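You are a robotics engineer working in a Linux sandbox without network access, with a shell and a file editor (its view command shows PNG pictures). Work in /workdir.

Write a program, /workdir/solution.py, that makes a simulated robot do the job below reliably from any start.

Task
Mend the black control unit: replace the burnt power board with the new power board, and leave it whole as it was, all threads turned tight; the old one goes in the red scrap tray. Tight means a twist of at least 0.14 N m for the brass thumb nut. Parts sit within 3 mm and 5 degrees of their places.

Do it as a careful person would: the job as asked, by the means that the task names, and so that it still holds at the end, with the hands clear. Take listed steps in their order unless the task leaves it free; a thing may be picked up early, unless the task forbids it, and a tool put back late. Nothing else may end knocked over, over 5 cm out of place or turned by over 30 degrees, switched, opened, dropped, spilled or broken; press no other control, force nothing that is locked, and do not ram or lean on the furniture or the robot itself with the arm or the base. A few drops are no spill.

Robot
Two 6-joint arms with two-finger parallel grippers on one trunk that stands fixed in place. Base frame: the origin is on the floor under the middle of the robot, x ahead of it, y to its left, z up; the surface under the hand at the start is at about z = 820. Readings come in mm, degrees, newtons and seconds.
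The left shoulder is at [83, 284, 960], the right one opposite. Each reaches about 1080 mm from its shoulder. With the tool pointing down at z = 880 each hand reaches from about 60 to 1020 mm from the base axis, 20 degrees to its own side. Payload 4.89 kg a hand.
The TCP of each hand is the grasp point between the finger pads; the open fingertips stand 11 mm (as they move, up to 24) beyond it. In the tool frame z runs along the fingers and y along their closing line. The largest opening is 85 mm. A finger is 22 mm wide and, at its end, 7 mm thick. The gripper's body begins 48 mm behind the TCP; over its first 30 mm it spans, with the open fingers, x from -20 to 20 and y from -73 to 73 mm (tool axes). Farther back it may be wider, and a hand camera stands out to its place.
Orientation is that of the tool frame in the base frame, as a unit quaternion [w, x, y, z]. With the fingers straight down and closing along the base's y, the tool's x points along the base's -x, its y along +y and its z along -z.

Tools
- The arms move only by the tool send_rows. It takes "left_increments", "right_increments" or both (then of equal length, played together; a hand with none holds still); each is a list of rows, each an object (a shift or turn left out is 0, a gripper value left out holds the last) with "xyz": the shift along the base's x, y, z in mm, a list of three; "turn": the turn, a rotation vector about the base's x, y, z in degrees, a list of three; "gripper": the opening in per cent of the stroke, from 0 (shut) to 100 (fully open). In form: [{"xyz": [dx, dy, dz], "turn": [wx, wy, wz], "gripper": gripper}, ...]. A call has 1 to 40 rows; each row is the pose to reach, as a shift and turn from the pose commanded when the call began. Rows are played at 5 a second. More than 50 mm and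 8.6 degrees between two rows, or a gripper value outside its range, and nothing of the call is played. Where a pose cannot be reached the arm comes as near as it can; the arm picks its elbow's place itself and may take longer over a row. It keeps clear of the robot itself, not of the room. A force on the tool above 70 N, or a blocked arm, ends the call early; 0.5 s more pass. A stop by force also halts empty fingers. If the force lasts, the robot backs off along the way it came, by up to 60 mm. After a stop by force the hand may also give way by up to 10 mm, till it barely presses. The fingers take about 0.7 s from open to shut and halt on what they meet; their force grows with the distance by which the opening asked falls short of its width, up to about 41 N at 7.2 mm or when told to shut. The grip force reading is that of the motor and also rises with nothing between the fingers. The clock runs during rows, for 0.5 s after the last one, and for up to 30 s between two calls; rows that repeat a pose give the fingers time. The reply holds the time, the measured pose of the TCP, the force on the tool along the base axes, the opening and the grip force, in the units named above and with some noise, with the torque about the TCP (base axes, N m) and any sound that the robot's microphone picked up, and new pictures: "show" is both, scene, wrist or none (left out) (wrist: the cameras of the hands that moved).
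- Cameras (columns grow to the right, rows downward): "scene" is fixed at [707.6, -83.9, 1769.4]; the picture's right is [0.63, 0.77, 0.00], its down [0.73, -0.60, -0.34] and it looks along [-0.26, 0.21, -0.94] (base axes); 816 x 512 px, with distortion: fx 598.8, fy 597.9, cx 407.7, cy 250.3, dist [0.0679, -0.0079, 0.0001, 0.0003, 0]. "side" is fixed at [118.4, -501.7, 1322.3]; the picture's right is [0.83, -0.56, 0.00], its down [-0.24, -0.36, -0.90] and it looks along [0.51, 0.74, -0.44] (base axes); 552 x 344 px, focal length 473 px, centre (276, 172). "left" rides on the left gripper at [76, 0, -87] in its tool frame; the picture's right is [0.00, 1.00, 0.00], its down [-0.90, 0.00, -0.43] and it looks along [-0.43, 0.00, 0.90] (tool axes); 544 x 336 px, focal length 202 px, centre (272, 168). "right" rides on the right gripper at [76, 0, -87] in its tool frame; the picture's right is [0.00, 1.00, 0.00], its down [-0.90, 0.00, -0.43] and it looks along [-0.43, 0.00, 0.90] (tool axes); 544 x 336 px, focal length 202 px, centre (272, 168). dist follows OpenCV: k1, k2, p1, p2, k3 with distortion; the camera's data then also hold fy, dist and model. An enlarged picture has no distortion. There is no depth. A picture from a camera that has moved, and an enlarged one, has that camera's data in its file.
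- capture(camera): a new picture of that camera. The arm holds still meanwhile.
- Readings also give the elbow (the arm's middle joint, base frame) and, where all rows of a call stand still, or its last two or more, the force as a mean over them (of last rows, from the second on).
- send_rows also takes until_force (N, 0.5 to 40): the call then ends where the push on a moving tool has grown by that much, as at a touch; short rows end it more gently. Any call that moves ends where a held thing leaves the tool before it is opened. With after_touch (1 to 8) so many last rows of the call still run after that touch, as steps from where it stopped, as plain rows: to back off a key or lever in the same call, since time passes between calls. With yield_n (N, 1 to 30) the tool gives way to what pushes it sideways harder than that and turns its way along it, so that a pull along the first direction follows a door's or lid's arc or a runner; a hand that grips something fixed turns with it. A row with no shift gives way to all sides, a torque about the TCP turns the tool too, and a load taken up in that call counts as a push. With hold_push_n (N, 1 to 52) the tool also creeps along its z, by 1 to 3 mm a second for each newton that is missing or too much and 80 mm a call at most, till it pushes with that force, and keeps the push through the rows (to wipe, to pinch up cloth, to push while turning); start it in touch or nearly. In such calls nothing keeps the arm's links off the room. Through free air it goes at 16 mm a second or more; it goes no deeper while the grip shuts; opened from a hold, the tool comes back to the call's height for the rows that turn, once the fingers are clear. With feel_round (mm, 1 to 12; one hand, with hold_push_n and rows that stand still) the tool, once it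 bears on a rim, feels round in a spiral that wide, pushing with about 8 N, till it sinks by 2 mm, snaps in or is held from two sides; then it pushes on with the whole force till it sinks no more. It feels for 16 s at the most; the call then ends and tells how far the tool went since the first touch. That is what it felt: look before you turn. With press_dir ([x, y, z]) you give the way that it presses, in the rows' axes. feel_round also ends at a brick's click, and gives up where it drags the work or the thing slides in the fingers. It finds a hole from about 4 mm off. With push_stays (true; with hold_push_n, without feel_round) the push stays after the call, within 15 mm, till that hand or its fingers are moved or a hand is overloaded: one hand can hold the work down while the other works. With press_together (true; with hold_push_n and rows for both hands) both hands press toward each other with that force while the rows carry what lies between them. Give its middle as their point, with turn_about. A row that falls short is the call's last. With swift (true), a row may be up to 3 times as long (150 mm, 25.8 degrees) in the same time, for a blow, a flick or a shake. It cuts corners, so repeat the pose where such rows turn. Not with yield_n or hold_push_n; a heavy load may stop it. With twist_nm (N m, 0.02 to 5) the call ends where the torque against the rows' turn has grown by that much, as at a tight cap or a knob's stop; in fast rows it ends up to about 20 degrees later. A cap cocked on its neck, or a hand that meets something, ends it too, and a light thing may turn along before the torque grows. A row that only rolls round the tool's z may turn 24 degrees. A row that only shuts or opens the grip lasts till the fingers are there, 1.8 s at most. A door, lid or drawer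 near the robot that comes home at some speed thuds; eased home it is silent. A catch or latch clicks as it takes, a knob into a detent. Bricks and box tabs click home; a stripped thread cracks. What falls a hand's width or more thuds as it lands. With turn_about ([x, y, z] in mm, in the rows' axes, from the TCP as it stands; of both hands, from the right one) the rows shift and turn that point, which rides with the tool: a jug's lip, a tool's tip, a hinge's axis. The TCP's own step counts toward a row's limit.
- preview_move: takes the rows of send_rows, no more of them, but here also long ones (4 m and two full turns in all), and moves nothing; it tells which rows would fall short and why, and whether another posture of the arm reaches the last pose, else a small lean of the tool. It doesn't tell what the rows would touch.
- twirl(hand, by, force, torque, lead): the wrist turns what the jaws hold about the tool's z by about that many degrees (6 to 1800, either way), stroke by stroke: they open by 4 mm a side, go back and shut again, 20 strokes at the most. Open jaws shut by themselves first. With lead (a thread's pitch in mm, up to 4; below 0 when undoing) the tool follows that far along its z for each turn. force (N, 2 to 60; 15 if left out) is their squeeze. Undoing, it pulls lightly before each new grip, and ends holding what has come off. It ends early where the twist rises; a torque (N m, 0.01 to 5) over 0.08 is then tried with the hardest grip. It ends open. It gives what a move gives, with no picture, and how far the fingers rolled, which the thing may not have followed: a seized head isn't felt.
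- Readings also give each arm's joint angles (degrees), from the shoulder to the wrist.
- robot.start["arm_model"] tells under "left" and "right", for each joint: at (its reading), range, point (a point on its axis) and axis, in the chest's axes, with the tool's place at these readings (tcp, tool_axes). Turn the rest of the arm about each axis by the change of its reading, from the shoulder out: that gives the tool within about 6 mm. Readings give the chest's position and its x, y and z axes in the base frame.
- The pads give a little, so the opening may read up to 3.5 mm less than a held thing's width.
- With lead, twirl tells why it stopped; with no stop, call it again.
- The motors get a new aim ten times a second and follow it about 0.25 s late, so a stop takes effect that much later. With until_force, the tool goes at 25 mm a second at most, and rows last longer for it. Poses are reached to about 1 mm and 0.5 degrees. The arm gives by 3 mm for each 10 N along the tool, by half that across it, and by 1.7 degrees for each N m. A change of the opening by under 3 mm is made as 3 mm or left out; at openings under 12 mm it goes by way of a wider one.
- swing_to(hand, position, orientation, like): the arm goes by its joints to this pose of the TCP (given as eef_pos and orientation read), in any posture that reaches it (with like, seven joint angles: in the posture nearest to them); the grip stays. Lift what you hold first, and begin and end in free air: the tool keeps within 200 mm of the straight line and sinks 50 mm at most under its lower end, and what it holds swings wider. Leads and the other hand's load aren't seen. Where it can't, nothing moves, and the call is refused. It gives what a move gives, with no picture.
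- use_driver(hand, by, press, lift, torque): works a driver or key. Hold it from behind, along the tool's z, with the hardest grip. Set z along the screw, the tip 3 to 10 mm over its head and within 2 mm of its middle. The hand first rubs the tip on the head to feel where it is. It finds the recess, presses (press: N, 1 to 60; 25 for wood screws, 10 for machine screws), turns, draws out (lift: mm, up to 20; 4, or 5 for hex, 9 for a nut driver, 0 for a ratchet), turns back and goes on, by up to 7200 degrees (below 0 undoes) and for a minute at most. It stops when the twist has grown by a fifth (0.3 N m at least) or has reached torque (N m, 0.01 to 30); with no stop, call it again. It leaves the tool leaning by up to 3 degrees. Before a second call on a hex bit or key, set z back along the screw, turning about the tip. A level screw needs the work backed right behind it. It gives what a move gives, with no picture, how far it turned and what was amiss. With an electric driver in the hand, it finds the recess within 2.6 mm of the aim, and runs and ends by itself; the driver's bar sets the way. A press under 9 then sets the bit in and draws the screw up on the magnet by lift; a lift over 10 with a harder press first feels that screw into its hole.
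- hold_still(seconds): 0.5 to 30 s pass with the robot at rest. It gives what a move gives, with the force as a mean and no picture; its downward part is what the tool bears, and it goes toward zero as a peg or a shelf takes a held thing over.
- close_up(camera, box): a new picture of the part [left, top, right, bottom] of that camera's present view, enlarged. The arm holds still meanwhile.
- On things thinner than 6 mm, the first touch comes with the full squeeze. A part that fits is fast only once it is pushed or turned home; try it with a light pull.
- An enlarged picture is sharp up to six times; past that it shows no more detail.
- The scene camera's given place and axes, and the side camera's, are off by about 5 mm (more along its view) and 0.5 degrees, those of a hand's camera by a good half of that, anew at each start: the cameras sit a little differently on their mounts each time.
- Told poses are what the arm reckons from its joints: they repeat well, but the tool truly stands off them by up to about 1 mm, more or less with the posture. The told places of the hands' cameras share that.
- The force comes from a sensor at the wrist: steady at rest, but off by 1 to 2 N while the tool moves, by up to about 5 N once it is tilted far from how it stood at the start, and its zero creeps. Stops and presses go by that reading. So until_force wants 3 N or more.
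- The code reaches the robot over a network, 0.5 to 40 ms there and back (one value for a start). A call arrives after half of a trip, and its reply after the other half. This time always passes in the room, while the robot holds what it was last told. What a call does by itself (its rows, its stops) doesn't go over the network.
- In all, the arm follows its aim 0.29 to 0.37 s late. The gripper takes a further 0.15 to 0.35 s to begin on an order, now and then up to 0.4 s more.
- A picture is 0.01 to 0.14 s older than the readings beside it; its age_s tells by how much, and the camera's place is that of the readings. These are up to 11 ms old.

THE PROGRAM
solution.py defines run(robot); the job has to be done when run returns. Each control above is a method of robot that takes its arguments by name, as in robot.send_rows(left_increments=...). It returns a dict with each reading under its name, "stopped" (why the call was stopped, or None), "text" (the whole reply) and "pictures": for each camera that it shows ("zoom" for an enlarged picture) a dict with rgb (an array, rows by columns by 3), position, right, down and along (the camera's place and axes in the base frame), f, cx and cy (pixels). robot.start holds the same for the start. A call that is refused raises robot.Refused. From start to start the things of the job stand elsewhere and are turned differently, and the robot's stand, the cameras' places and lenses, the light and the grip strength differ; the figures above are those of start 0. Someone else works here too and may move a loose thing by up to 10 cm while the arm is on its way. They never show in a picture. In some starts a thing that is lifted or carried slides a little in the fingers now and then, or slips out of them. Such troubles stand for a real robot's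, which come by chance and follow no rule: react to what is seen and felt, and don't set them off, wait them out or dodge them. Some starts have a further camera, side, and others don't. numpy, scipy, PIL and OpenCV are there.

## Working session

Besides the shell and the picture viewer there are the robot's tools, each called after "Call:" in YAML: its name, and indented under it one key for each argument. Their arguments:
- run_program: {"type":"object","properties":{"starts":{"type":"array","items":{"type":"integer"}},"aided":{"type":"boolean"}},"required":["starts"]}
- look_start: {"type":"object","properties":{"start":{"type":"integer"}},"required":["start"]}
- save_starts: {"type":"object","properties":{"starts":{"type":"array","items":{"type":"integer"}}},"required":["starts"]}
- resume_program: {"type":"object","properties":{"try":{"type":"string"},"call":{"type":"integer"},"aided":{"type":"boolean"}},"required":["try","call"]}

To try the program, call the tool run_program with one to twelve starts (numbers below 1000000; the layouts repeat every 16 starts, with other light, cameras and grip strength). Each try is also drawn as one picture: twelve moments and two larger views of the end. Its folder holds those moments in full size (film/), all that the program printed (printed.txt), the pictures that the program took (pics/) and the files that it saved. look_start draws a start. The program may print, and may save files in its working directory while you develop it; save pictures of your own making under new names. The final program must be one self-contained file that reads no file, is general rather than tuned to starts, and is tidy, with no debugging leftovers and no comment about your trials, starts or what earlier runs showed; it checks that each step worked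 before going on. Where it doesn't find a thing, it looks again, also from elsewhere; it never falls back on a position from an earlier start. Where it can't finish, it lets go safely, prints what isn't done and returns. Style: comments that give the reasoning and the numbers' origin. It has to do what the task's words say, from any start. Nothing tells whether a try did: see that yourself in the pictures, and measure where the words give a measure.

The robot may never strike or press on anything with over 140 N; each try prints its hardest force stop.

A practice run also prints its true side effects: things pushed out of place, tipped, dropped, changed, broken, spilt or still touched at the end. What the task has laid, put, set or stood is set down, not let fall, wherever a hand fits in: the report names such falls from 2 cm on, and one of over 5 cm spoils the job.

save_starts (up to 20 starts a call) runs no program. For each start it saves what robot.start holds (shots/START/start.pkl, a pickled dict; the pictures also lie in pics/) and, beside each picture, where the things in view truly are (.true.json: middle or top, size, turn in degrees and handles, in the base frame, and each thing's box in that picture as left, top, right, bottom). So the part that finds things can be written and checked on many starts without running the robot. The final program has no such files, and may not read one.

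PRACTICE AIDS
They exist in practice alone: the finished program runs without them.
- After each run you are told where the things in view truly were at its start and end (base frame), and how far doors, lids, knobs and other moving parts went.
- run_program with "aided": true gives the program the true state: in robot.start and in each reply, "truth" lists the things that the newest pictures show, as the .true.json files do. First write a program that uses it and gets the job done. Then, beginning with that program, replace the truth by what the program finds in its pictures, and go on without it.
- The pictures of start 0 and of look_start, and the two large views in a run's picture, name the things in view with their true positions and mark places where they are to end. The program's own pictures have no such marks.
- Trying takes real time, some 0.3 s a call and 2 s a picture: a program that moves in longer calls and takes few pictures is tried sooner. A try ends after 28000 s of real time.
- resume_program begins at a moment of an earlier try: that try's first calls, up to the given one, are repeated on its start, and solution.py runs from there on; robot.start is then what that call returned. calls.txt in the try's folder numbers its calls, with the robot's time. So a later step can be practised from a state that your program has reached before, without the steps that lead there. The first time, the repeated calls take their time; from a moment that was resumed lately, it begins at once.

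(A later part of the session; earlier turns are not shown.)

```bash
cd /workdir/dev/src; cat 00_head.py 10_geometry.py 20_parts.py 30_vision.py
```

```text
import itertools
from contextlib import contextmanager, suppress
from dataclasses import dataclass

import cv2
import numpy as np
from numpy.linalg import inv, norm
from scipy.ndimage import binary_erosion, distance_transform_edt, gaussian_filter1d
from scipy.optimize import least_squares
from scipy.spatial.transform import Rotation


# ----------------------------------------------------------------------------
# Poses: 4 x 4 matrices in the base frame, in mm and degrees.
# ----------------------------------------------------------------------------

UP = np.array([0.0, 0.0, 1.0])


def pose(xyz=(0, 0, 0), turn=(0, 0, 0)):
    """The pose with this shift and this rotation vector."""
    T = np.eye(4)
    T[:3, :3] = Rotation.from_rotvec(turn, degrees=True).as_matrix()
    T[:3, 3] = xyz
    return T


def flat(x, y, z, yaw=0.0):
    """The pose of a thing that lies level."""
    return pose((x, y, z), (0, 0, yaw))


HALF_TURN = flat(0, 0, 0, 180)


def lifted(T, height):
    return pose((0, 0, height)) @ T


def apply(T, points):
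    return np.asarray(points, float) @ T[:3, :3].T + T[:3, 3]


def turn_of(T):
    return Rotation.from_matrix(T[:3, :3]).as_rotvec(degrees=True)


def yaw_of(T):
    return np.degrees(np.arctan2(T[1, 0], T[0, 0]))


def tilt_of(T):
    return np.degrees(np.arccos(np.clip(T[2, 2], -1, 1)))


def levelled(T):
    return flat(*T[:3, 3], yaw_of(T))


def apart(A, B):
    """Distance and angle between two poses."""
    return norm(A[:3, 3] - B[:3, 3]), norm(turn_of(inv(A) @ B))


def wrap(angle):
    return (angle + 180) % 360 - 180


def heading(angle):
    return np.array([np.cos(np.radians(angle)), np.sin(np.radians(angle)), 0.0])


# ----------------------------------------------------------------------------
# The parts. All sizes are those of the parts themselves, as measured. A part's
# frame lies in the middle of its underside, with x along its length and z up.
# ----------------------------------------------------------------------------

# Weights on log R, G, B that make a face stand out from what surrounds it.
# Steps in these logs do not change with exposure or colour cast.
CUES = {
    'white': (0.33, 0.33, 0.33), 'dark': (-0.8, -0.2, 0.0),
    'green': (-1.0, 1.3, -0.3), 'blue': (-1.0, 0.0, 1.0),
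    'red': (1.0, -1.0, 0.0), 'brass': (0.5, 1.0, -0.5),
}


def box_edge(half, z, cue, at=(0, 0), foot=None, flare=0.0, corner=2.0, step=3.5):
    """Points round a rectangle, a row each: place, foot, outward normal, cue.

    The foot is the edge below it, which forms the outline when seen from that side.
    On the long sides it stands out by flare.
    """
    rows = []
    for axis, side in itertools.product((0, 1), (-1, 1)):
        run = half[1 - axis] - corner
        for s in np.linspace(-run, run, int(2 * run / step) + 2):
            p, n = np.array([*at, z], float), np.zeros(3)
            p[axis] += side * half[axis]
            p[1 - axis] += s
            n[axis] = side
            rows.append([*p, *(p + axis * flare * n)[:2], z if foot is None else foot,
                         *n, *CUES[cue]])
    return np.array(rows)


def round_edge(radius, z, cue, places=((0, 0),), foot=None, count=12):
    """The same for discs or, with a negative radius, holes."""
    rows = []
    for at, angle in itertools.product(places, np.arange(count) * 360 / count):
        n = heading(angle)
        p = np.array([*at, z]) + radius * n
        rows.append([*p, *p[:2], z if foot is None else foot, *n, *CUES[cue]])
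    return np.array(rows)


@dataclass(eq=False)
class Shape:
    half: tuple             # half its length and width
    height: float
    face: float             # height of the face that paint describes
    paint: list             # for the search: colour, weight, half size, middle; later ones cover
    edges: np.ndarray       # for the fit
    tall: bool = False      # its side walls may hide its outline
    grip_z: float = 0.0     # TCP height at which the fingertips end 3 mm over the face beside the grip
    grip_width: float = 0.0
    margin: tuple = (0, 0)  # room on the table that it needs beyond its half length and width


STUDS = ((52, 0), (-52, 0))         # the threaded studs, which also guide logic board and lid
PINS = ((34, -21), (-34, -21))      # the power board's locating pins
STUD_TIP, PIN_TIP, RIM, LID_TOP = 60.0, 13.0, 44.0, 47.0

LABEL = box_edge((35.2, 11.1), 6.6, 'white', at=(0, -27), step=2.5)
LID_PAINT = [('table', 0.25, (80, 57), (0, 0)), ('dark', 0.0, (69, 47), (0, 0)),
             ('dark', 0.25, (63, 40), (0, 0)), ('dark', 0.25, (63, 11), (0, -27)),
             ('dark', 0.0, (39, 14), (0, -27)), ('white', 0.3, (34, 10), (0, -27))]
LID = Shape((65, 42), 19, 6, LID_PAINT, np.r_[LABEL, box_edge((65, 42), 6, 'dark', foot=3)],
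            grip_z=33, grip_width=20.5)
# The case's cooling fins stand out by 3 mm just under the rim, its connectors by 13 mm at one
# end; the rest of its margin is for the knuckles of a hand that works beside it.
UNIT = Shape((65, 42), 64, 47, LID_PAINT + [('brass', 0.2, (13, 13), stud) for stud in STUDS],
             np.r_[LABEL + np.r_[0, 0, 41, 0, 0, 41, np.zeros(6)],
                   box_edge((65, 42), 47, 'dark', foot=37.7, flare=3, corner=11)],
             tall=True, grip_z=74, grip_width=20.5, margin=(16, 10))
CASE = Shape((65, 42), 60, 43,
             [('table', 0.4, (80, 60), (0, 0)), ('dark', 0.0, (69, 48), (0, 0)),
              ('dark', 0.7, (64, 41), (0, 0)), ('table', -1.0, (52, 26), (0, 0))],
             np.r_[box_edge((65, 42), 42.6, 'dark', foot=37.7, flare=3, corner=11),
                   round_edge(1.6, STUD_TIP + 0.2, 'white', STUDS)], tall=True, margin=(16, 10))
LOGIC = Shape((59, 30), 15, 1.7,
              [('blue', -0.6, (68, 39), (0, 0)), ('blue', 1.1, (58, 29), (0, 0)),
               ('blue', -0.3, (12, 8), (0, 0))],
              np.r_[box_edge((59, 30), 1.7, 'blue', foot=0.5),
                    round_edge(-3.2, 1.7, 'blue', STUDS, foot=0.5),
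                    box_edge((12.85, 8.85), 13.8, 'brass', foot=1.7)],
              grip_z=28.7, grip_width=18)
# Holes on one side and capacitors on the other tell which way round a power board lies.
POWER_MARKS = np.r_[round_edge(-2.7, 4, 'green', PINS),
                    round_edge(4.9, 20.3, 'white', ((33.2, 16.1), (-33.2, 16.1)))]
POWER_EDGES = np.r_[box_edge((42, 29), 4, 'green', foot=2.5, step=3), POWER_MARKS,
                    box_edge((21, 4.85), 20.6, 'white', corner=1)]
POWER_PAINT = [('green', -0.6, (51, 38), (0, 0)), ('green', 1.1, (41, 28), (0, 0)),
               ('green', 0.0, (22, 11), (0, 0))]
POWER = Shape((42, 29), 22, 4, POWER_PAINT, POWER_EDGES, grip_z=31.5, grip_width=19)
BURNT = Shape((42, 29), 22, 4, POWER_PAINT + [('green', -0.4, (19, 20), (7, 0))], POWER_EDGES,
              grip_z=31.5, grip_width=19)
NUT = Shape((10, 10), 17, 15, [('brass', -0.6, (19, 19), (0, 0)), ('brass', 0.0, (13, 13), (0, 0)),
                               ('brass', 1.0, (8, 8), (0, 0))],
            np.r_[round_edge(10.05, 17, 'brass', count=32), round_edge(-3.1, 17, 'brass', count=16)],
            grip_z=31, grip_width=20.4, margin=(14, 14))       # room for the fingers
TRAY = Shape((67.5, 50), 22, 21, [('red', -0.6, (78, 60), (0, 0)), ('red', 1.0, (66, 49), (0, 0))],
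             box_edge((67.5, 50), 21, 'red', corner=12), tall=True)
TRAY_FLOOR = 4.0

# Where the parts sit in the case.
POWER_SEAT, LOGIC_SEAT, LID_SEAT = pose((0, 0, 4)), pose((0, 0, 27.6)), pose((0, 0, 41))
NUT_SEATS = [pose((*stud, 47)) for stud in STUDS]
NUT_REST = 4.7      # how high over its seat a loose nut rests on the start of the thread


# ----------------------------------------------------------------------------
# Seeing: colours find a part roughly, its edges then give its pose.
# ----------------------------------------------------------------------------

class View:
    """An undistorted picture and the pose of the camera that took it."""

    def __init__(self, picture, mount=np.eye(4)):
        self.rgb = np.asarray(picture['rgb'], np.float32)
        self.f = picture['f']
        self.centre = np.array([picture['cx'], picture['cy']]) - 0.5    # counted from a pixel's middle
        self.told = np.eye(4)
        axes = np.array([picture[key] for key in ('right', 'down', 'along')]).T
        self.told[:3, :3] = Rotation.from_matrix(axes).as_matrix()
        self.told[:3, 3] = picture['position']
        self.mount = mount      # how the camera really sits, against its told pose

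    def project(self, points, mount=None):
        """Pixels of base-frame points, and the size of a pixel there in mm."""
        camera = self.told @ (self.mount if mount is None else mount)
        local = (np.asarray(points) - camera[:3, 3]) @ camera[:3, :3]
        pixel = np.maximum(local[..., 2], 1.0) / self.f
        return self.centre + local[..., :2] / pixel[..., None], pixel

    def holds(self, uv, margin=1):
        size = np.array(self.rgb.shape[1::-1])
        return np.all((uv >= margin) & (uv <= size - 1 - margin), axis=-1)

    def sample(self, uv):
        uv = uv.astype(np.float32)
        return cv2.remap(self.rgb, uv[..., 0], uv[..., 1], cv2.INTER_LINEAR,
                         borderMode=cv2.BORDER_REPLICATE)

    def colours(self, grid):
        """For each colour, how well (0 to 1) the points of a grid show it.

        Colours are judged against the tan table top, which takes out exposure and colour cast.
        """
        def tones(rgb):
            r, g, b = np.moveaxis(np.log(cv2.GaussianBlur(rgb, (0, 0), 0.7) + 8), -1, 0)
            return np.array([(r + g + b) / 3, r - g, g - b])

        def ramp(value, zero, one):
            return np.clip((value - zero) / (one - zero), 0, 1)

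        all_over = tones(self.rgb)
        tan = (all_over[0] > 4) & (abs(all_over[1] - 0.3) < 0.18) & (abs(all_over[2] - 0.35) < 0.22)
        table = np.median(all_over[:, tan], axis=1) if tan.mean() > 0.02 else [4.95, 0.22, 0.29]
        uv = self.project(grid)[0]
        light, red, yellow = tones(self.sample(uv)) - np.reshape(table, (3, 1, 1))
        # The table is redder than grey by 0.22 and yellower by 0.29.
        grey = ramp(np.hypot(red + 0.22, yellow + 0.29), 0.26, 0.16)
        maps = {
            'table': ramp(np.hypot(red, yellow), 0.19, 0.09) * ramp(abs(light + 0.2), 0.72, 0.52),
            'dark': grey * ramp(light, 0.15, -0.1),
            'white': grey * ramp(light, 0.0, 0.25),
            'green': ramp(red, -0.27, -0.4) * ramp(yellow, -0.3, -0.2),
            'blue': ramp(yellow, -0.42, -0.55) * ramp(red, -0.2, -0.3),
            'red': ramp(red, 0.2, 0.35) * ramp(yellow, 0.05, -0.05),
            'brass': ramp(yellow, 0.08, 0.22) * ramp(abs(red), 0.4, 0.25),
        }
        return {name: (value * self.holds(uv)).astype(np.float32) for name, value in maps.items()}


def level_grid(middle, radius, z, cell):
    steps = np.arange(-radius, radius + 1, cell)
    x, y = np.meshgrid(middle[0] + steps, middle[1] + steps)
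    return np.stack([x, y, np.full_like(x, z)], axis=-1)


def seek(view, shape, middle, radius, z):
    """Likely poses, best first, of a part that lies level at height z: (score, pose) pairs."""
    cell = 1.5 if shape is NUT else 3.0
    grid = level_grid(middle, radius + shape.half[0], z + shape.face, cell)
    maps = view.colours(grid)
    around = level_grid((0, 0), cell * np.ceil(norm(shape.paint[0][2]) / cell), 0, cell)
    yaws = [0] if shape is NUT else range(0, 360, 8)
    scores = []
    for yaw in yaws:
        local = apply(flat(0, 0, 0, -yaw), around)[..., :2]
        owner = np.full(local.shape[:2], -1)
        for i, (_, _, half, at) in enumerate(shape.paint):
            owner[np.all(abs(local - at) <= half, axis=-1)] = i
        kernels = {}
        for i, (colour, weight, _, _) in enumerate(shape.paint):
            kernels[colour] = kernels.get(colour, 0) + weight * (owner == i) / np.sum(owner == i)
        scores.append(sum(cv2.filter2D(maps[colour], -1, kernel, borderType=cv2.BORDER_CONSTANT)
                          for colour, kernel in kernels.items()))
    best, turn = np.max(scores, axis=0), np.argmax(scores, axis=0)
    found = []
    while len(found) < 3 and best.max() > 0.3:
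        at = np.unravel_index(best.argmax(), best.shape)
        found.append((best[at], flat(*grid[at][:2], z, yaws[turn[at]])))
        best[norm(grid - grid[at], axis=-1) < 1.6 * shape.half[1]] = 0
    return found


def match_edges(view, edges, T, reach):
    """Seek each edge point of a part at T in the picture, up to reach mm across its edge.

    Returns the points (part frame), where they were found, the edges' normals in the
    picture, which points are in view and which were found.
    """
    top, foot, outward, cue = (edges[:, i:i + 3] for i in (0, 3, 6, 9))
    uv, pixel = view.project(apply(T, top))
    along = view.project(apply(T, top + np.cross(UP, outward)))[0] - uv
    along /= norm(along, axis=1, keepdims=True) + 1e-9
    across = along[:, ::-1] * (-1, 1)
    foot_uv = view.project(apply(T, foot))[0]
    use_foot = np.sum((foot_uv - uv) * across, axis=1, keepdims=True) > 0
    points, uv = np.where(use_foot, foot, top), np.where(use_foot, foot_uv, uv)
    shown = view.holds(uv, margin=4)

    span = max(reach / np.median(pixel), 2.0)
    step = max(0.5, span / 30)
    offsets = np.arange(-np.ceil(span / step) - 6, np.ceil(span / step) + 7) * step
    line = uv[:, None] + offsets[None, :, None] * across[:, None]
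    colour = np.mean([view.sample(line + k * along[:, None]) for k in (-1.2, 0, 1.2)], axis=0)
    # The 8 grey levels added keep the grain of black faces from counting as an edge.
    level = np.einsum('nkc,nc->nk', np.log(colour + 8), cue)
    fall = -5 * gaussian_filter1d(level, 2.0, axis=1, order=1)      # about the step's height
    peak = (fall >= np.roll(fall, 1, 1)) & (fall >= np.roll(fall, -1, 1)) & (abs(offsets) <= span)
    merit = peak * np.sqrt(np.maximum(fall, 0)) * np.exp(-0.35 * (offsets / span) ** 2)
    best = np.argmax(merit, axis=1)
    found = shown & ((fall * peak)[np.arange(len(edges)), best] > 0.15)
    # Logs pull an edge toward its dark side, so its place is taken from the plain colours.
    change = np.sum(gaussian_filter1d(colour, 1.0, axis=1, order=1) ** 2, axis=2)
    weight = (change + 1e-6) * (abs(np.arange(len(offsets)) - best[:, None]) <= 4)
    place = uv + (weight @ offsets / weight.sum(axis=1))[:, None] * across
    return points, place, across, shown, found


def edge_misfit(view, matched, T, mount=None):
    """How far, in pixels, each point that was found lies off its edge."""
    points, place, across, _, found = matched
    return found * np.sum((view.project(apply(T, points), mount)[0] - place) * across, axis=1)


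def clear_edges(view, shape, T):
    """The edges of a part, less those of its outline behind which its own wall shows."""
    if not shape.tall:
        return shape.edges
    place, outward = shape.edges[:, :3], shape.edges[:, 6:9]
    outline = np.any(abs(place[:, :2]) >= shape.half, axis=1)
    facing = np.sum((apply(inv(T), view.told[:3, 3]) - place) * outward, axis=1) > -3
    return shape.edges[~(outline & facing)]


def agreement(view, edges, T):
    """The share of a part's edge points that the picture bears out.

    It is the lesser of two shares, along and across the part, because a part
    that has shifted lengthwise still bears out its long sides.
    """
    matched = match_edges(view, edges, T, 1.0)
    shown, found = matched[3:]
    tolerance = max(1.5, 0.4 / view.project(T[:3, 3])[1])
    good = found & (abs(edge_misfit(view, matched, T)) < tolerance)
    weight = edges[:, 6:8] ** 2
    return np.min(good @ weight / np.maximum(shown @ weight, weight.sum(axis=0) / 2 + 1))


def fit(views, shape, guess, slack, reach, calibrate=False):
    """Move a part's pose until its edges lie on those in the pictures; returns pose and agreement.

    slack: how far the guess may be off along and about the part's axes (mm, degrees).
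    reach: how far from the guess edges are sought at first (mm).
    With calibrate, the mount of the views' camera is fitted too.
    """
    # The mount's slack is the stated error of a hand's camera.
    slack = np.array([*slack, *([3, 3, 3, 0.4, 0.4, 0.4] if calibrate else [])], float)
    edges = [clear_edges(view, shape, guess) for view in views]
    x = np.zeros(len(slack))

    def unpack(x):
        d = x * slack
        return guess @ pose(d[:3], d[3:6]), pose(d[6:9], d[9:]) if calibrate else None

    def misfit(x):
        T, mount = unpack(x)
        return np.concatenate([edge_misfit(v, m, T, mount) for v, m in zip(views, matches)])

    for reach in np.r_[np.geomspace(reach, 1.0, 4), 1.0]:
        T = unpack(x)[0]
        matches = [match_edges(v, e, T, reach) for v, e in zip(views, edges)]
        # Ever narrower weights let go of points that fell on fingers, shadows or other things.
        widest = max(1.0, 0.5 * reach / views[0].project(T[:3, 3])[1])
        for width in np.geomspace(widest, max(0.7, widest / 4), 4):
            weight = 1 / (1 + (misfit(x) / width) ** 2) / width
            x = least_squares(lambda x: np.r_[misfit(x) * weight, x], x, method='lm', max_nfev=40).x
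        if calibrate:
            for view in views:
                view.mount = unpack(x)[1]
    T = unpack(x)[0]
    return T, np.mean([agreement(v, e, T) for v, e in zip(views, edges)])


def bare_table(view, grid):
    """Which points of a grid on the table, with their neighbours, show bare table top."""
    # Seen coarsely or at a flat angle, a small thing such as a fuse would be missed.
    way = view.told[:3, 3] - grid
    sharp = view.project(grid)[1] * norm(way, axis=-1) / np.maximum(way[..., 2], 1) < 3.5
    return binary_erosion(sharp & (view.colours(grid)['table'] > 0.6))
```

```bash
cd /workdir/dev/src; cat 40_arm.py 50_eyes.py
```

```text
# ----------------------------------------------------------------------------
# Moving.
# ----------------------------------------------------------------------------

TABLE = 820.0                       # the stated height of the table
TRANSIT = 112.0                     # TCP over it at which a held part clears the unit's nuts by 15 mm
DOWN = pose(turn=(0, 180, 0))       # fingers straight down, the camera toward -x
OPEN = 85.0                         # largest opening
FINGERTIP = 24.0                    # how far nearly shut fingers reach beyond the TCP
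REACH = 885.0                       # of an upright hand from its arm's base, by the links below
WRIST_TURN = 166.0                  # the wrist's last joint ends at 175 degrees either way


class Setback(Exception):
    """A step has not worked; the message says why."""


class Arm:
    """One arm with its hand and camera. Poses are those of the tool."""

    def __init__(self, robot, name, readings):
        self.robot, self.name, self.readings = robot, name, readings
        self.side = 1 if name == 'right' else -1
        self.base = np.add(robot.start['chest position'], robot.start['arm_model'][name]['point'][0])
        # High in front of its own shoulder, an arm is out of the other's way and of the cameras'.
        self.home = self.upright(self.base + (340, 0, 210))
        self.aim = self.tool        # the commanded pose, from which rows count
        self.lens = inv(self.tool) @ View(robot.start['pictures'][name]).told
        self.mount = np.eye(4)
        self.emptied = None         # where the fingers were when something last left them

    def read(self, key):
        return np.array(self.readings[f'{self.name}_{key}'], float)

    @property
    def tool(self):
        w, x, y, z = self.read('orientation')
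        return pose(self.read('eef_pos'), Rotation.from_quat([x, y, z, w]).as_rotvec(degrees=True))

    def bearing(self, point):
        """Direction of the plane that the arm bends in, which passes 134 mm outside its wrist."""
        x, y = point[:2] - self.base[:2]
        return np.degrees(np.arctan2(y, x) - self.side * np.arcsin(134 / max(np.hypot(x, y), 135)))

    def split(self, T):
        """A pose as x, y, z, lean about x and y, and the wrist's turn from its middle."""
        axis = np.cross(-UP, T[:3, 2])
        lean = axis / (norm(axis) + 1e-12) * (180 - tilt_of(T))
        yaw = yaw_of(pose(turn=-lean) @ T @ DOWN)
        return np.r_[T[:3, 3], lean[:2], wrap(yaw - self.bearing(T[:3, 3]))]

    def join(self, values):
        point, lean, turn = values[:3], values[3:5], values[5]
        return pose(point, (*lean, 0)) @ flat(0, 0, 0, turn + self.bearing(point)) @ DOWN

    def upright(self, point, turn=0.0):
        return self.join(np.r_[point, 0, 0, turn])

    def links(self, T):
        """The ends of the arm's links from the elbow to the palm, or None if T is out of reach.

        The lengths are those of arm_model; 8 mm of the full stretch are kept in hand.
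        Each wrist joint's housing stands out behind it by about 45 mm.
        """
        along = T[:3, 2]
        third = T[:3, 3] - 242 * along
        inward = heading(self.bearing(third) + 90 * self.side)
        link = self.side * np.cross(along, inward)
        link /= norm(link)
        second = third - 100 * link
        first = second - 134 * inward
        line = first - self.base
        length = norm(line)
        if not 200 < length < 425 + 392 - 8 or abs(self.split(T)[5]) > WRIST_TURN + 2:
            return None
        part = (length ** 2 + 425 ** 2 - 392 ** 2) / (2 * length)
        over = self.side * np.cross(line, inward) * np.sqrt(425 ** 2 - part ** 2)
        elbow = self.base + (line * part + over) / length
        return np.array([(elbow, first), (first - 20 * inward, second), (second - 20 * link, third),
                         (third - 20 * along, T[:3, 3] - 90 * along)])

    def reaches(self, *poses):
        return all(self.links(T) is not None for T in poses)

    def balls(self, T, opening):
        """Forearm, wrist, fingers, camera and the box behind the hand as balls: x, y, z, radius."""
        links = self.links(T)
        axes = np.linspace(links[:, 0], links[:, 1], 12).reshape(-1, 3)
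        hand = [(0, side * (opening / 2 + out), z, radius) for side in (-1, 1)
                for out, z, radius in ((4, 8, 12), (10, -15, 15), (12, -45, 21))]
        hand = np.array(hand + [(76, 0, -97, 32), (-35, 0, -115, 30)], float)
        return np.r_[np.c_[axes, np.full(len(axes), 43)], np.c_[apply(T, hand[:, :3]), hand[:, 3]]]

    def path(self, start, end, step=45.0, roll=22.0):
        """Poses on the straight way to end that keep the wrist within its range."""
        a, b = self.split(start), self.split(end)
        spin = b[5] + self.bearing(b[:3]) - a[5] - self.bearing(a[:3])
        count = max(1, norm(b[:3] - a[:3]) / step, abs(spin) / roll + norm(b[3:5] - a[3:5]) / 8)
        return [self.join(values) for values in np.linspace(a, b, int(np.ceil(count)) + 1)[1:]]

    def play(self, steps, **options):
        """Send poses, each with an opening in mm or None, as one call; returns its reply."""
        rows = []
        for T, opening in steps:
            rows.append({'xyz': (T - self.aim)[:3, 3].tolist(),
                         'turn': turn_of(T @ inv(self.aim)).tolist()})
            if opening is not None:
                rows[-1]['gripper'] = 100 * opening / OPEN
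        reply = self.robot.send_rows(**{f'{self.name}_increments': rows}, **options)
        self.readings.update(reply)
        self.aim = self.tool if reply['stopped'] or 'hold_push_n' in options else steps[-1][0]
        if 'held thing' in (reply['stopped'] or ''):
            self.emptied = self.tool
        return reply

    def move(self, T, opening=None, step=45.0):
        """A move through free air; the last pose is repeated so that the arm has come to rest."""
        for _ in range(3):
            # swift only lets the wrist roll at its usual speed while the hand travels.
            steps = [(P, opening) for P in self.path(self.aim, T, step) + [T]]
            reply = self.play(steps[:40], swift=True)
            distance, angle = apart(self.tool, T)
            if reply['stopped'] and 'held thing' not in reply['stopped']:
                break
            if distance < 2.5 and angle < 1.5:
                return
            self.aim = self.tool
        raise Setback(f'the {self.name} arm did not get where it was sent ({reply["stopped"]})')

    def settle(self, T):
        """Move to T and take out what the arm's friction and earlier stops have left over."""
        self.move(T)
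        for _ in range(2):
            distance, angle = apart(self.tool, T)
            if distance < 0.25 and angle < 0.2:
                break
            self.aim = self.tool
            self.move(T)

    def feel(self, T, gently, force=4.0):
        """Move to T until something is touched, the last gently mm at 10 mm/s; tells if so.

        A stop takes a third of a second, in which the push grows by 3 N for each mm.
        """
        share = min(1.0, gently / (apart(self.aim, T)[0] + 1e-9))
        near = self.join(share * self.split(self.aim) + (1 - share) * self.split(T))
        poses = self.path(self.aim, near, 5, 8) + self.path(near, T, 2, 8)
        return bool(self.play([(P, None) for P in poses + [T]], until_force=force)['stopped'])

    def set_fingers(self, opening):
        self.play([(self.aim, opening), (self.aim, None)])


def hover(T):
    """The pose over T at which a hand may travel."""
    return lifted(T, max(0.0, TABLE + TRANSIT - T[2, 3]))


def is_low(arm):
    return arm.aim[2, 3] < TABLE + TRANSIT - 3


def gap(a, b):
    """The free space between two sets of balls."""
    return np.min(norm(a[:, None, :3] - b[:, :3], axis=-1) - a[:, None, 3] - b[:, 3])


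# ----------------------------------------------------------------------------
# Keeping track of the things on the bench.
# ----------------------------------------------------------------------------

CELL = 3.0              # of the chart of bare table
LEVEL_SLACK = (5, 5, 0.2, 0.05, 0.05, 5)    # a part that lies flat on a known support
FREE_SLACK = (5, 5, 6, 5, 5, 5)             # one that may lie on anything
HELD_SLACK = (4, 1.5, 2, 1, 4, 1)           # the pads let a part slide and tip only in their plane


@dataclass(eq=False)
class Thing:
    name: str
    shape: Shape
    seat: np.ndarray = None     # its place in the case
    mounted: bool = False       # whether it sits there
    at: np.ndarray = None       # its pose where it last rested
    berth: np.ndarray = None    # a place on the table that is kept free for it


class Bench:
    """The robot, the things of the job and the ways to find them."""

    def __init__(self, robot):
        self.robot = robot
        readings = dict(robot.start)
        self.arms = {name: Arm(robot, name, readings) for name in ('right', 'left')}
        self.hand, self.helper = self.arms.values()     # the one that works, the one that holds
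        self.fixed_cameras = [name for name in ('scene', 'side') if name in robot.start['pictures']]
        self.case = Thing('control unit', UNIT)
        self.tray = Thing('scrap tray', TRAY)
        self.new = Thing('new power board', POWER, POWER_SEAT)
        self.burnt = Thing('burnt power board', BURNT, POWER_SEAT, True)
        self.logic = Thing('logic board', LOGIC, LOGIC_SEAT, True)
        self.lid = Thing('lid', LID, LID_SEAT, True)
        self.nuts = [Thing(f'{which} thumb nut', NUT, seat, True)
                     for which, seat in zip(('first', 'second'), NUT_SEATS)]
        self.things = [self.case, self.tray, self.new, self.burnt, self.logic, self.lid, *self.nuts]
        self.grid = level_grid((700, -120), 630, TABLE, CELL)
        self.bare = np.zeros(self.grid.shape[:2], bool)     # table with at most those things on it

    def note(self, thing, T):
        """Record a thing's pose; the parts in the case go with it."""
        thing.at = T
        for part in self.things:
            if thing is self.case and part.mounted:
                part.at = T @ part.seat

    def rise(self, arm):
        if is_low(arm):
            arm.move(hover(arm.aim), step=25)

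    def rest(self, arm):
        if apart(arm.aim, arm.home)[0] > 10:
            self.rise(arm)
            arm.move(arm.home)

    def travel(self, arm, T, opening=None):
        """Bring a hand over T, above all things, with the other arm out of the way."""
        self.rest(self.helper if arm is self.hand else self.hand)
        self.rise(arm)
        arm.move(hover(T), opening)

    def view(self, camera, shape=None, T=None):
        """A new picture of all that a camera sees, or of a part at T: None if that is out of view."""
        frame = View(self.robot.start['pictures'][camera])
        if camera in self.arms:
            arm = self.arms[camera]
            frame.told, frame.mount = arm.tool @ arm.lens, arm.mount
        size = np.array(frame.rgb.shape[1::-1])
        low, high = np.zeros(2), size
        if shape:
            x, y = np.add(shape.half, 12)
            corners = list(itertools.product((-x, x), (-y, y), (shape.face, shape.height)))
            uv = frame.project(apply(T, corners))[0]
            middle = (uv.min(axis=0) + uv.max(axis=0)) / 2
            if not frame.holds(middle):
                return None
            half = np.maximum(uv.max(axis=0) - middle, size / 12)    # sharp up to six times
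            low, high = np.maximum(middle - half, 0), np.minimum(middle + half, size)
        reply = self.robot.close_up(camera=camera, box=[int(edge) for edge in (*low, *high)])
        return View(reply['pictures']['zoom'], frame.mount)

    def confirm(self, camera, thing, guess=None, sure=0.5):
        """Look closely for a thing at a guess, or where it was; if it is there, note its pose.

        Fingers and tall parts may hide up to half of its edges. The case and the tray
        stand flat; a part may also lie aslant, unless it fits well as it was guessed.
        """
        guess = thing.at if guess is None else guess
        view = self.view(camera, thing.shape, guess)
        if view is None:
            return False
        tries = [(LEVEL_SLACK, sure + 0.1), (FREE_SLACK, sure)]
        for slack, least in [(LEVEL_SLACK, sure)] if thing.shape.tall else tries:
            T, score = fit([view], thing.shape, guess, slack, 6)
            if thing.shape in (POWER, BURNT):
                other, other_score = fit([view], thing.shape, T @ HALF_TURN, slack, 3)
                if other_score > score + 0.05:
                    T, score = other, other_score
            if score > least:
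                self.note(thing, T)
                return True
        return False

    def sight(self, camera, thing, radius):
        """Seek a thing in a camera's whole view, within radius of where it was."""
        view = self.view(camera)
        middle, heights = (700, 0), [TABLE]
        if thing.at is not None:
            middle = thing.at[:2, 3]
            if not thing.shape.tall:    # a fallen part may lie on another, in the case or on top of it
                heights += [TABLE + 25, TABLE + 50]
        twins = [other.at for other in self.things if other is not thing and other.at is not None
                 and other.shape.half == thing.shape.half and thing.shape in (NUT, POWER, BURNT)]
        guesses = sum((seek(view, thing.shape, middle, radius, z) for z in heights), [])
        guesses = [T for _, T in sorted(guesses, key=lambda guess: -guess[0])
                   if all(norm((T - twin)[:2, 3]) > thing.shape.half[1] * 1.5 for twin in twins)]
        for guess in guesses[:4]:
            # Only the lid's label tells from afar which way round a thing lies;
            # the others are taken to have turned by less than a quarter.
            if thing.at is not None and thing.shape not in (LID, UNIT) and apart(guess, thing.at)[1] > 90:
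                guess = guess @ HALF_TURN
            if self.confirm(camera, thing, guess):
                return True
        return False

    def lookout(self, place, turn, height=210, arms=None):
        """An arm and its pose high over a place, or as near to that as one reaches."""
        point = np.r_[place[:2], TABLE + height]
        for back, arm in itertools.product(range(0, 900, 10), arms or self.arms.values()):
            way = (arm.base + (400, 0, 0) - point) * (1, 1, 0)
            T = arm.upright(point + back * way / norm(way), turn)
            if arm.reaches(T):
                return arm, T
        raise Setback('no camera gets over the place')

    def overlook(self, thing):
        """A lookout on a thing; where the hand stops short, its camera is turned to the far side."""
        arm, T = self.lookout(thing.at[:, 3], 0, 160)
        if norm((T - thing.at)[:2, 3]) > 25:
            return self.lookout(thing.at[:, 3], 160)
        return arm, T

    def search(self, thing):
        """Seek a thing with every camera and from several places."""
        if any(self.sight(camera, thing, 500) for camera in self.fixed_cameras):
            return
        places = [(550, -200), (800, -150), (750, 100), (450, 50)]
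        if thing.at is not None:
            places.insert(0, thing.at[:2, 3])
        for place in places:
            for turn in (0, 110, -110):
                arm, T = self.lookout(place, turn)
                self.travel(arm, T, OPEN)
                if self.sight(arm.name, thing, 400):
                    return
            self.rest(arm)
            if any(self.sight(camera, thing, 500) for camera in self.fixed_cameras):
                return
        raise Setback(f'the {thing.name} is nowhere to be seen')

    def find(self, thing, vantage=None):
        """Make sure of a thing's pose from close by; vantage gives the arm and its pose for that.

        Things may have been moved or have fallen, so this ends only when the thing
        is seen where the hand was sent for it. Returns the arm.
        """
        for _ in range(5):
            arm, T = vantage() if vantage else self.overlook(thing)
            self.travel(arm, T, OPEN)
            expected = thing.at
            if not (self.confirm(arm.name, thing) or self.sight(arm.name, thing, 130)):
                self.search(thing)
            elif max(apart(expected, thing.at)) < 12:
                return arm
        raise Setback(f'the {thing.name} cannot be seen clearly')

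    def locate(self, thing):
        """Find a part that has fallen. Its height follows from lines of sight from two sides."""
        across, ends = [], []
        for turn in (-80, 80):
            arm = self.find(thing, lambda: self.lookout(thing.at[:, 3], turn, 150))
            top = apply(thing.at, (0, 0, thing.shape.face))
            way = top - (arm.tool @ arm.lens)[:3, 3]
            across.append(np.eye(3) - np.outer(way, way) / (way @ way))
            ends.append(across[-1] @ top)
        T = pose(np.linalg.solve(sum(across), sum(ends)) - top) @ thing.at
        # A slant that raises its end by under a millimetre is within the fit's error.
        if np.radians(tilt_of(T)) * thing.shape.half[0] < 1.2:
            T = flat(*T[:2, 3], TABLE if T[2, 3] < TABLE + 3 else T[2, 3], yaw_of(T))
        self.note(thing, T)

    def survey(self):
        """Find the things of the job and chart the bare table round the unit."""
        self.rest(self.helper)
        for thing in (self.case, self.new, self.tray):
            self.search(thing)
            self.bare |= self.footprint(thing, 10)
        self.find(self.case)
        self.chart()

    def chart(self):
        self.bare |= self.footprint(self.case, 10)      # the 10 mm take in its shadow
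        # The second place is on the working hand's side, where it reaches most of the table.
        for aside, turn in ((0, -120), (0, 0), (0, 120), (-200, 120), (-200, 0), (-200, -120)):
            self.travel(*self.lookout(self.case.at[:2, 3] + (0, aside), turn, arms=[self.hand]), OPEN)
            self.bare |= bare_table(self.view(self.hand.name), self.grid)
        self.bare |= bare_table(self.view('scene'), self.grid)

    def calibrate(self):
        """Find how the working hand's camera really sits.

        Only its true mount makes the unit stand at one place from all sides and heights.
        """
        hand, case = self.hand, self.case
        self.find(case, lambda: self.lookout(case.at[:, 3], -120, arms=[hand]))
        views = []
        for height, turn in ((210, -120), (210, 0), (210, 120), (TRANSIT, 120), (TRANSIT, 0), (TRANSIT, -120)):
            self.travel(*self.lookout(case.at[:, 3], turn, height, [hand]))
            views.append(self.view(hand.name, UNIT, case.at))
        views = [view for view in views if view]
        T, score = fit(views, UNIT, case.at, LEVEL_SLACK, 8, calibrate=True)
        if score < 0.6:
            raise Setback('the hand camera could not be calibrated')
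        hand.mount = views[0].mount
        self.note(case, T)

    def footprint(self, thing, margin=0, T=None):
        """The points of the chart that a thing covers."""
        local = apply(inv(levelled(thing.at if T is None else T)), self.grid)[..., :2]
        return np.all(abs(local) < np.add(thing.shape.half, thing.shape.margin) + margin, axis=-1)

    def at_points(self, chart, points):
        cells = np.rint((points[..., 1::-1] - self.grid[0, 0, 1::-1]) / CELL).astype(int)
        return chart[tuple(np.moveaxis(np.clip(cells, 0, len(chart) - 1), -1, 0))]

    def spots(self, thing, arms, reach=REACH, cost=0.0):
        """Poses on bare table for a thing that the arms reach, place by place from the unit outward."""
        free = self.bare.copy()
        for other in self.things:
            T = other.berth if other.mounted else other.at
            if other is not thing and T is not None:
                free &= ~self.footprint(other, T=T)
        x, y = np.add(thing.shape.half, thing.shape.margin)
        room = distance_transform_edt(free, CELL)
        # A place well away from edges and clutter is worth a longer way, but
        # the nuts leave such places to the larger parts.
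        cost = cost + norm(self.grid - self.case.at[:3, 3], axis=-1)
        cost -= (0 if thing.shape is NUT else 1.5) * np.minimum(room, 90)
        for arm in arms:
            cost[norm(self.grid[..., :2] - arm.base[:2], axis=-1) > reach] = np.inf
        probes = [(*xy, 0) for xy in itertools.product(np.linspace(-x, x, 13), np.linspace(-y, y, 8))]
        # The wider margin keeps a neighbour's edge from being taken for the thing's own.
        for margin in (20, 10, 5):
            left = np.where(room > y + margin, cost, np.inf)
            while np.isfinite(left.min()):
                point = self.grid[np.unravel_index(left.argmin(), left.shape)]
                left[norm(self.grid - point, axis=-1) < 14] = np.inf
                poses = [flat(*point, yaw) for yaw in range(0, 360, 15)]
                clear = self.at_points(room, np.array([apply(T, probes) for T in poses])).min(axis=1) > margin
                if clear.any():
                    yield list(itertools.compress(poses, clear))
```

```bash
cd /workdir/dev/src; cat 60_handling.py 65_holding.py
```

```text
# ----------------------------------------------------------------------------
# Picking up, carrying and putting down.
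# ----------------------------------------------------------------------------

ATTEMPTS = 6            # at any one step


def grip_pose(shape, turn=0.0, lean=0.0):
    """The tool's pose in the frame of a part that it holds.

    It leans about the fingers' closing line, through the middle of their last 22 mm, and
    rises by what their corners then dip; a positive lean brings the camera up.
    """
    height = shape.grip_z - 13 + 5 * abs(np.sin(np.radians(lean)))
    return flat(0, 0, height, turn) @ pose(turn=(0, lean, 0)) @ pose((0, 0, 13)) @ DOWN


def play_for(thing):
    """By how much the fingers stand wider than a thing; beside a nut, the lid's fins are in the way."""
    return 7.0 if thing.shape is NUT and thing.mounted else 11.5


@dataclass
class Plan:
    arm: Arm
    grip: np.ndarray
    goal: np.ndarray


@dataclass
class Load:
    """A thing in the fingers."""
    arm: Arm
    thing: Thing
    grip: np.ndarray            # the tool's pose in its frame
    seeming: np.ndarray = None  # the same as the hand's camera showed it


class Handling(Bench):

    def __init__(self, robot):
        super().__init__(robot)
        self.load = None
        self.stray = None       # a part that got away and has yet to be seen to

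    def route(self, arm, start, grips, goals):
        """Of the grips and goals that an arm reaches, the pair with the least rolling, or None."""
        options = []
        now = arm.split(arm.aim)[5]
        for grip, goal in itertools.product(grips, goals):
            first, last = arm.split(start @ grip)[5], arm.split(goal @ grip)[5]
            cost = abs(first - now) + abs(last - first) + 10 * max(0, abs(last) - 150, abs(first) - 150)
            options.append((cost, Plan(arm, grip, goal)))
        for _, plan in sorted(options, key=lambda option: option[0])[:30]:
            if arm.reaches(plan.goal @ plan.grip, hover(plan.goal @ plan.grip)):
                return plan
        return None

    def plan(self, thing, start, goals, exact=False):
        """How to bring a thing from start to one of the goals, or None.

        Exact work is done upright by the calibrated hand. Otherwise a far place is reached
        by the other arm or by leaning: up to 25 degrees with the camera low, beyond which
        it would no longer clear the unit, and up to 30 between the studs.
        """
        leans = [0] if exact else [0, 12, -12, 20, -20, 25, -25, 30]
        if not exact and (thing is self.case or norm((start - self.case.at)[:2, 3]) > 60):
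            leans.append(40)
        turns = range(0, 360, 30) if thing.shape is NUT else (0, 180)
        for lean, arm in itertools.product(leans, [self.hand] if exact else self.arms.values()):
            grips = [grip_pose(thing.shape, turn, lean) for turn in turns]
            grips = [grip for grip in grips if arm.reaches(start @ grip, hover(start @ grip))]
            plan = self.route(arm, start, grips, goals)
            if plan:
                return plan
        return None

    def seats(self, thing):
        """The poses in which a part may sit in the case."""
        turns = range(0, 360, 15) if thing.shape is NUT else [0]
        return [self.case.at @ thing.seat @ flat(0, 0, 0, turn) for turn in turns]

    def parking(self, thing, then=None, exact=True):
        """A plan that takes a thing to bare table, from where it can go on: to then, or to its seat."""
        load = self.load
        if then is None and thing.shape not in (NUT, UNIT):
            then = self.seats(thing)
        if exact:
            spots = self.spots(thing, [self.hand, load.arm] if load else [self.hand])
        else:       # to be handed over; a lean of 25 degrees adds 100 mm of reach
            spots = self.spots(thing, self.arms.values(), REACH + 100)
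        for goals in spots:
            goals = [goal for goal in goals if then is None or self.plan(thing, goal, then, exact)]
            if load:
                plan = self.route(load.arm, load.arm.aim @ inv(load.grip), [load.grip], goals)
            else:
                plan = self.plan(thing, thing.at, goals)
            if plan:
                return plan
        raise Setback(f'there is no bare place within reach for the {thing.name}')

    def straddle(self, arm, thing, T):
        """Lower the open fingers round a thing that has just been found."""
        # Lengthwise, only the logic board is ever taken; its grip is 26 mm long.
        crosswise = abs((inv(thing.at) @ T)[1, 1]) > 0.5 or thing.shape is NUT
        arm.move(hover(T), (thing.shape.grip_width if crosswise else 26) + play_for(thing))
        above = lifted(T, 18)       # the fingertips are still over the thing's top
        blocked = arm.aim[2, 3] > above[2, 3] + 3 and arm.feel(above, 0)
        if blocked or arm.feel(T, 8) or apart(arm.tool, T)[0] > 3:
            raise Setback(f'something was in the way of the fingers at the {thing.name}')

    def grasp(self, arm, thing, grip):
        """Take hold of a thing that has just been found, and see that it sits in the fingers as meant."""
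        self.straddle(arm, thing, thing.at @ grip)
        load = self.clasp(arm, thing, thing.at)
        if load.seeming is not None and self.slide(load.grip, load.seeming) > 4.5:
            self.load = None
            raise Setback(f'the {thing.name} had shifted before it was gripped')

    def clasp(self, arm, thing, T):
        """Shut the fingers on a thing at T, which they centre, and note how it looks in them."""
        arm.set_fingers(0)
        arm.emptied = None
        grip = inv(T) @ arm.tool
        self.load = Load(arm, thing, grip @ pose((0, inv(grip)[1, 3], 0)))
        self.check_hold()
        self.load.seeming = self.seeming_grip(self.load.grip)
        return self.load

    def check_hold(self):
        """Every part's grip is 18 to 26 mm wide; the reading may be 3.5 mm under that."""
        arm, thing, grip = self.load.arm, self.load.thing, self.load.grip
        if not 14 < arm.read('gripper_width') < 30:
            self.load, self.stray = None, thing
            T = (arm.tool if arm.emptied is None else arm.emptied) @ inv(grip)
            if norm((T - thing.at)[:2, 3]) > 15:
                self.note(thing, flat(*T[:2, 3], TABLE, yaw_of(T)))
            raise Setback(f'the {thing.name} is not in the fingers')

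    def lift(self):
        """Draw the held part straight up, slowly while studs or pins still guide it."""
        arm = self.load.arm
        self.load.thing.mounted = False
        arm.move(lifted(arm.aim, min(35, TABLE + TRANSIT - arm.aim[2, 3])), step=6)
        self.check_hold()
        self.rise(arm)
        self.check_hold()

    def seeming_grip(self, guess):
        """The grip on the held part as the hand's camera shows it, or None."""
        arm, shape = self.load.arm, self.load.thing.shape
        view = self.view(arm.name, shape, arm.tool @ inv(guess))
        tool = view.told @ inv(arm.lens)
        # The slack is given in the tool's axes.
        slack = np.r_[abs(guess[:3, :3]) @ HELD_SLACK[:3], abs(guess[:3, :3]) @ HELD_SLACK[3:]]
        fits = []
        for reach in (4, 10):
            fits.append(fit([view], shape, tool @ inv(guess), slack, reach))
            if fits[-1][1] > 0.55:
                break
        T, score = max(fits, key=lambda found: found[1])
        return inv(T) @ tool if score > 0.3 else None       # the fingers hide up to half of it

    def slide(self, before, now):
        """How far the held part shifts across the camera's line of sight from one grip to another."""
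        top = (0, 0, self.load.thing.shape.face)
        shift = apply(inv(now), top) - apply(inv(before), top)
        sight = apply(inv(before), top) - self.load.arm.lens[:3, 3]
        return norm(np.cross(shift, sight)) / norm(sight)

    def carry(self, goal):
        """Bring the held part over goal, and follow it if it has slid in the fingers.

        This close, the camera is off by 1 to 2 mm, more than a part is known to from
        its pick. So only the change in the picture since then counts.
        """
        load = self.load
        self.travel(load.arm, goal @ load.grip)
        self.check_hold()
        before = load.grip if load.seeming is None else load.seeming
        now = self.seeming_grip(before)
        if now is not None and (self.slide(before, now) > 0.8 or apart(before, now)[1] > 2):
            load.grip, load.seeming = now @ inv(before) @ load.grip, now

    def height_over(self, goal):
        return (self.load.arm.tool @ inv(self.load.grip) - goal)[2, 3]

    def lower(self, goal, entry):
        """Lower the held part onto goal, slowly from entry mm over it; returns how high it stopped."""
        arm, T = self.load.arm, goal @ self.load.grip
        start = lifted(T, min(entry + 5, TABLE + TRANSIT - T[2, 3]))
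        arm.move(hover(T))
        if arm.aim[2, 3] < start[2, 3] + 12 or not arm.feel(lifted(start, 4), 0):
            arm.settle(start)
            arm.feel(lifted(T, -6), entry + 11)
        self.check_hold()
        return self.height_over(goal)

    def release(self, T):
        """Let go of the held part, which rests at T."""
        arm, thing = self.load.arm, self.load.thing
        arm.set_fingers(arm.read('gripper_width') + play_for(thing))
        self.load = None
        self.note(thing, T)
        self.rise(arm)

    def set_down(self, goal):
        """Set the held part down on the table or in the tray, and see where it has come to rest."""
        arm, thing = self.load.arm, self.load.thing
        self.carry(goal)
        if abs(self.lower(goal, 3)) > 3.5:
            self.bare &= ~self.footprint(thing, T=goal)
            raise Setback(f'the {thing.name} did not come down on its place')
        self.release(goal)
        self.find(thing, lambda: (arm, arm.aim))

    def park(self):
        self.set_down(self.parking(self.load.thing).goal)

    def fetch(self, thing, planner):
        """Find a thing, plan its way and pick it up; returns its goal."""
        plans = []

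        def vantage():
            plans.append(planner())
            return plans[-1].arm, thing.at @ plans[-1].grip

        self.find(thing, vantage)
        self.grasp(plans[-1].arm, thing, plans[-1].grip)
        self.lift()
        return plans[-1].goal

    def take(self, thing, goals, exact):
        """Pick a thing up so that it can be brought to one of the goals; returns that goal.

        If no single grip serves both places, it is first set down nearer.
        """
        for _ in range(4):
            goal = self.fetch(thing, lambda: self.plan(thing, thing.at, goals, exact)
                              or self.parking(thing, goals, exact))
            if any(goal is wanted for wanted in goals):
                return goal
            self.set_down(goal)
        raise Setback(f'the {thing.name} cannot be brought to its place')

    def sits(self, thing):
        """Whether a part was last seen in its seat or, a nut, on the start of its thread."""
        if thing.seat is None:
            return False
        T = inv(self.case.at @ thing.seat) @ thing.at
        if thing.shape is NUT:
            return norm(T[:2, 3]) < 3 and T[2, 3] < NUT_REST + 4 and tilt_of(T) < 8
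        return max(apart(T, np.eye(4))) < 3

    def let_go(self, *arms):
        """Raise hands off whatever they touch; only a loose part stays in the fingers."""
        if self.load and self.load.thing.mounted:
            self.load = None
        for arm in filter(is_low, arms):
            if not (self.load and self.load.arm is arm):
                arm.set_fingers(min(arm.read('gripper_width') + 7, OPEN))
            self.rise(arm)

    def recover(self):
        """After a setback, bring every part to rest either in its seat or flat on the table."""
        self.let_go(*self.arms.values())
        thing = self.stray
        if thing and not self.load:
            thing.mounted = False
            self.locate(thing)
            thing.mounted = self.sits(thing)
            if not thing.mounted and (thing.at[2, 3] > TABLE + 1 or tilt_of(thing.at) > 0.5):
                self.fetch(thing, lambda: self.parking(thing))
        if self.load:
            self.park()
        self.stray = None

    def persist(self, step, *arguments):
        """Do a step, and do it again from a tidy bench if it does not work."""
        for attempt in range(ATTEMPTS):
            try:
                if attempt:
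                    self.recover()
                return step(*arguments)
            except Setback as setback:
                if attempt == ATTEMPTS - 1:
                    raise
                print(f'Trying again: {setback}.')


# ----------------------------------------------------------------------------
# Holding the case down. It weighs 5 N and slides easily: the logic board's plug
# would lift it, and a nut would spin it from about 0.1 N m on.
# ----------------------------------------------------------------------------

ELBOW_ROOM = 12.0       # least gap between the two arms' balls
CLUTTER = (25, 100)     # dips allowed at first, which only the beaker would meet, and at need


@dataclass
class Hold:
    arm: Arm
    at: np.ndarray
    opening: float
    balls: np.ndarray
    clutter: float      # how far the arm dips into the 100 mm that unknown things may stand up
    way: list = None    # poses that lead there from the arm's home


class Holding(Handling):

    def holds(self, arm, poses, opening, case):
        """Those of the poses that an arm reaches while it stays above tray and parts (22 mm)."""
        poses = list(filter(arm.reaches, poses))
        balls = np.reshape([arm.balls(T, opening) for T in poses], (-1, len(arm.balls(arm.home, 0)), 4))
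        height = balls[..., 2] - balls[..., 3] - TABLE
        beside = norm(balls[..., :2] - case[:2, 3], axis=-1) > 110
        room = self.at_points(distance_transform_edt(self.bare, CELL), balls)
        unknown = beside & (room < balls[..., 3])
        clutter = np.max(100 - height, axis=1, where=unknown, initial=0)
        return [Hold(arm, T, opening, balls[i], clutter[i]) for i, T in enumerate(poses) if height[i].min() > 27]

    def way_to(self, hold, waiting):
        """Poses that lead from an arm's home to its hold, past the other arm's balls, or None."""
        arm, T = hold.arm, hold.at
        near = lifted(T @ pose((0, 0, -70)), 25)
        behind = T[:3, 2] * (-1, -1, 0) / norm(T[:2, 2])
        aside = np.array([0, -arm.side, 0])
        # To pass under or round the other arm's wrist, the hand may have to come in from farther off.
        for shift in ([], [120 * behind], [240 * behind], [120 * aside], [240 * aside]):
            way = [pose(xyz) @ near for xyz in shift] + [near, lifted(T, 10)]
            path = [P for ends in zip([arm.home] + way, way) for P in arm.path(*ends)]
            if all(arm.reaches(P) and gap(arm.balls(P, hold.opening), waiting) > ELBOW_ROOM for P in path[::-1]):
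                return way
        return None

    def best_hold(self, holds, busy, waiting):
        """The first of the holds that clear the clutter and the other arm best, or None.

        That arm's balls are those that it sweeps at work, and those while it waits for the hold.
        """
        options = [(gap(hold.balls, busy), hold) for hold in holds]
        options = [(round((hold.clutter - min(space, 25)) / 5), hold)
                   for space, hold in options if space > ELBOW_ROOM]
        for _, hold in sorted(options, key=lambda option: option[0])[:20]:
            hold.way = self.way_to(hold, waiting)
            if hold.way:
                return hold
        return None

    def rim_hold(self, case):
        """The arm and grip that draw the logic board out, and the hold that goes with them, or None.

        The other hand comes in along the case, leaning by 50 degrees, and rests a fingertip
        on either long rim: an opening of 74 mm puts the pads' middles over them.
        """
        for clutter, (arm, other), turn, end in itertools.product(
                CLUTTER, itertools.permutations(self.arms.values()), (180, 90, 270), (0, 180)):
            grip = grip_pose(LOGIC, end + turn)
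            T = case @ LOGIC_SEAT @ grip
            rest = case @ flat(0, 0, 0, end) @ pose((-48, 0, RIM + 19), (0, -50, 0)) @ DOWN
            if arm.reaches(T, hover(T)):
                holds = self.holds(other, [rest, rest @ HALF_TURN], 74, case)
                balls = arm.balls(T, 18)
                hold = self.best_hold([hold for hold in holds if hold.clutter < clutter], balls, balls)
                if hold:
                    return arm, grip, hold
        return None

    def lid_hold(self, case, seat):
        """The range that the wrist can turn a nut through, and the hold that goes with it, or None.

        The shut fingers press on the flat of the lid between its fins and its edge, best
        far from the nut. Their lowest corner lies about 9 mm off the middle of their end.
        """
        poses = []
        toward_nut = case if seat[0, 3] > 0 else case @ HALF_TURN
        for x, lean, swing, roll in itertools.product(
                (-48, -20, 5), (40, 50), sorted(range(-150, 151, 15), key=abs), (90, -90, 0, 180)):
            end = flat(x, np.copysign(26, -swing), LID_TOP + 9 * np.sin(np.radians(lean)), swing)
            poses.append(toward_nut @ end @ pose(turn=(0, -lean, 0)) @ flat(0, 0, FINGERTIP, roll) @ DOWN)
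        holds = self.holds(self.helper, poses, 0, case)
        point = apply(case @ seat, (0, 0, NUT.grip_z))
        # Long strokes save time, but keeping out of the clutter comes first.
        for clutter, span in itertools.product(CLUTTER, (2 * WRIST_TURN, 220, 110)):
            for low in np.arange(-WRIST_TURN, WRIST_TURN - span + 1, 55):
                work = [self.hand.upright(point, turn) for turn in np.linspace(low, low + span, int(span / 25))]
                work += [hover(T) for T in work]
                if self.hand.reaches(*work):
                    busy = np.concatenate([self.hand.balls(T, 28) for T in work])
                    waiting = self.hand.balls(hover(self.hand.upright(point, low + span / 2)), 28)
                    hold = self.best_hold([hold for hold in holds if hold.clutter < clutter], busy, waiting)
                    if hold:
                        return low, low + span, hold
        return None

    @contextmanager
    def holding(self, hold):
        """Keep the case pressed down with about 15 N."""
        arm, passed = hold.arm, []
        try:
            for T in hold.way[:-1]:
                passed.append(T)
                arm.move(T, hold.opening)
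            passed.append(hold.way[-1])
            zero = arm.read('force')[2]
            if (arm.feel(hold.way[-1], 0, 6) or not arm.feel(lifted(hold.at, -8), 18)
                    or arm.tool[2, 3] > hold.at[2, 3] + 5):
                raise Setback('the second hand did not meet the case where it should')
            for _ in range(4):
                missing = 15 - (arm.read('force')[2] - zero)
                if missing > 2:     # the arm gives by about 0.3 mm a newton
                    arm.play([(lifted(arm.aim, -0.3 * missing * share), None) for share in (0.5, 1, 1)])
            yield
        finally:
            for T in reversed(passed):
                arm.move(T, step=5 if T is hold.way[-1] else 45)
            self.rest(arm)
```

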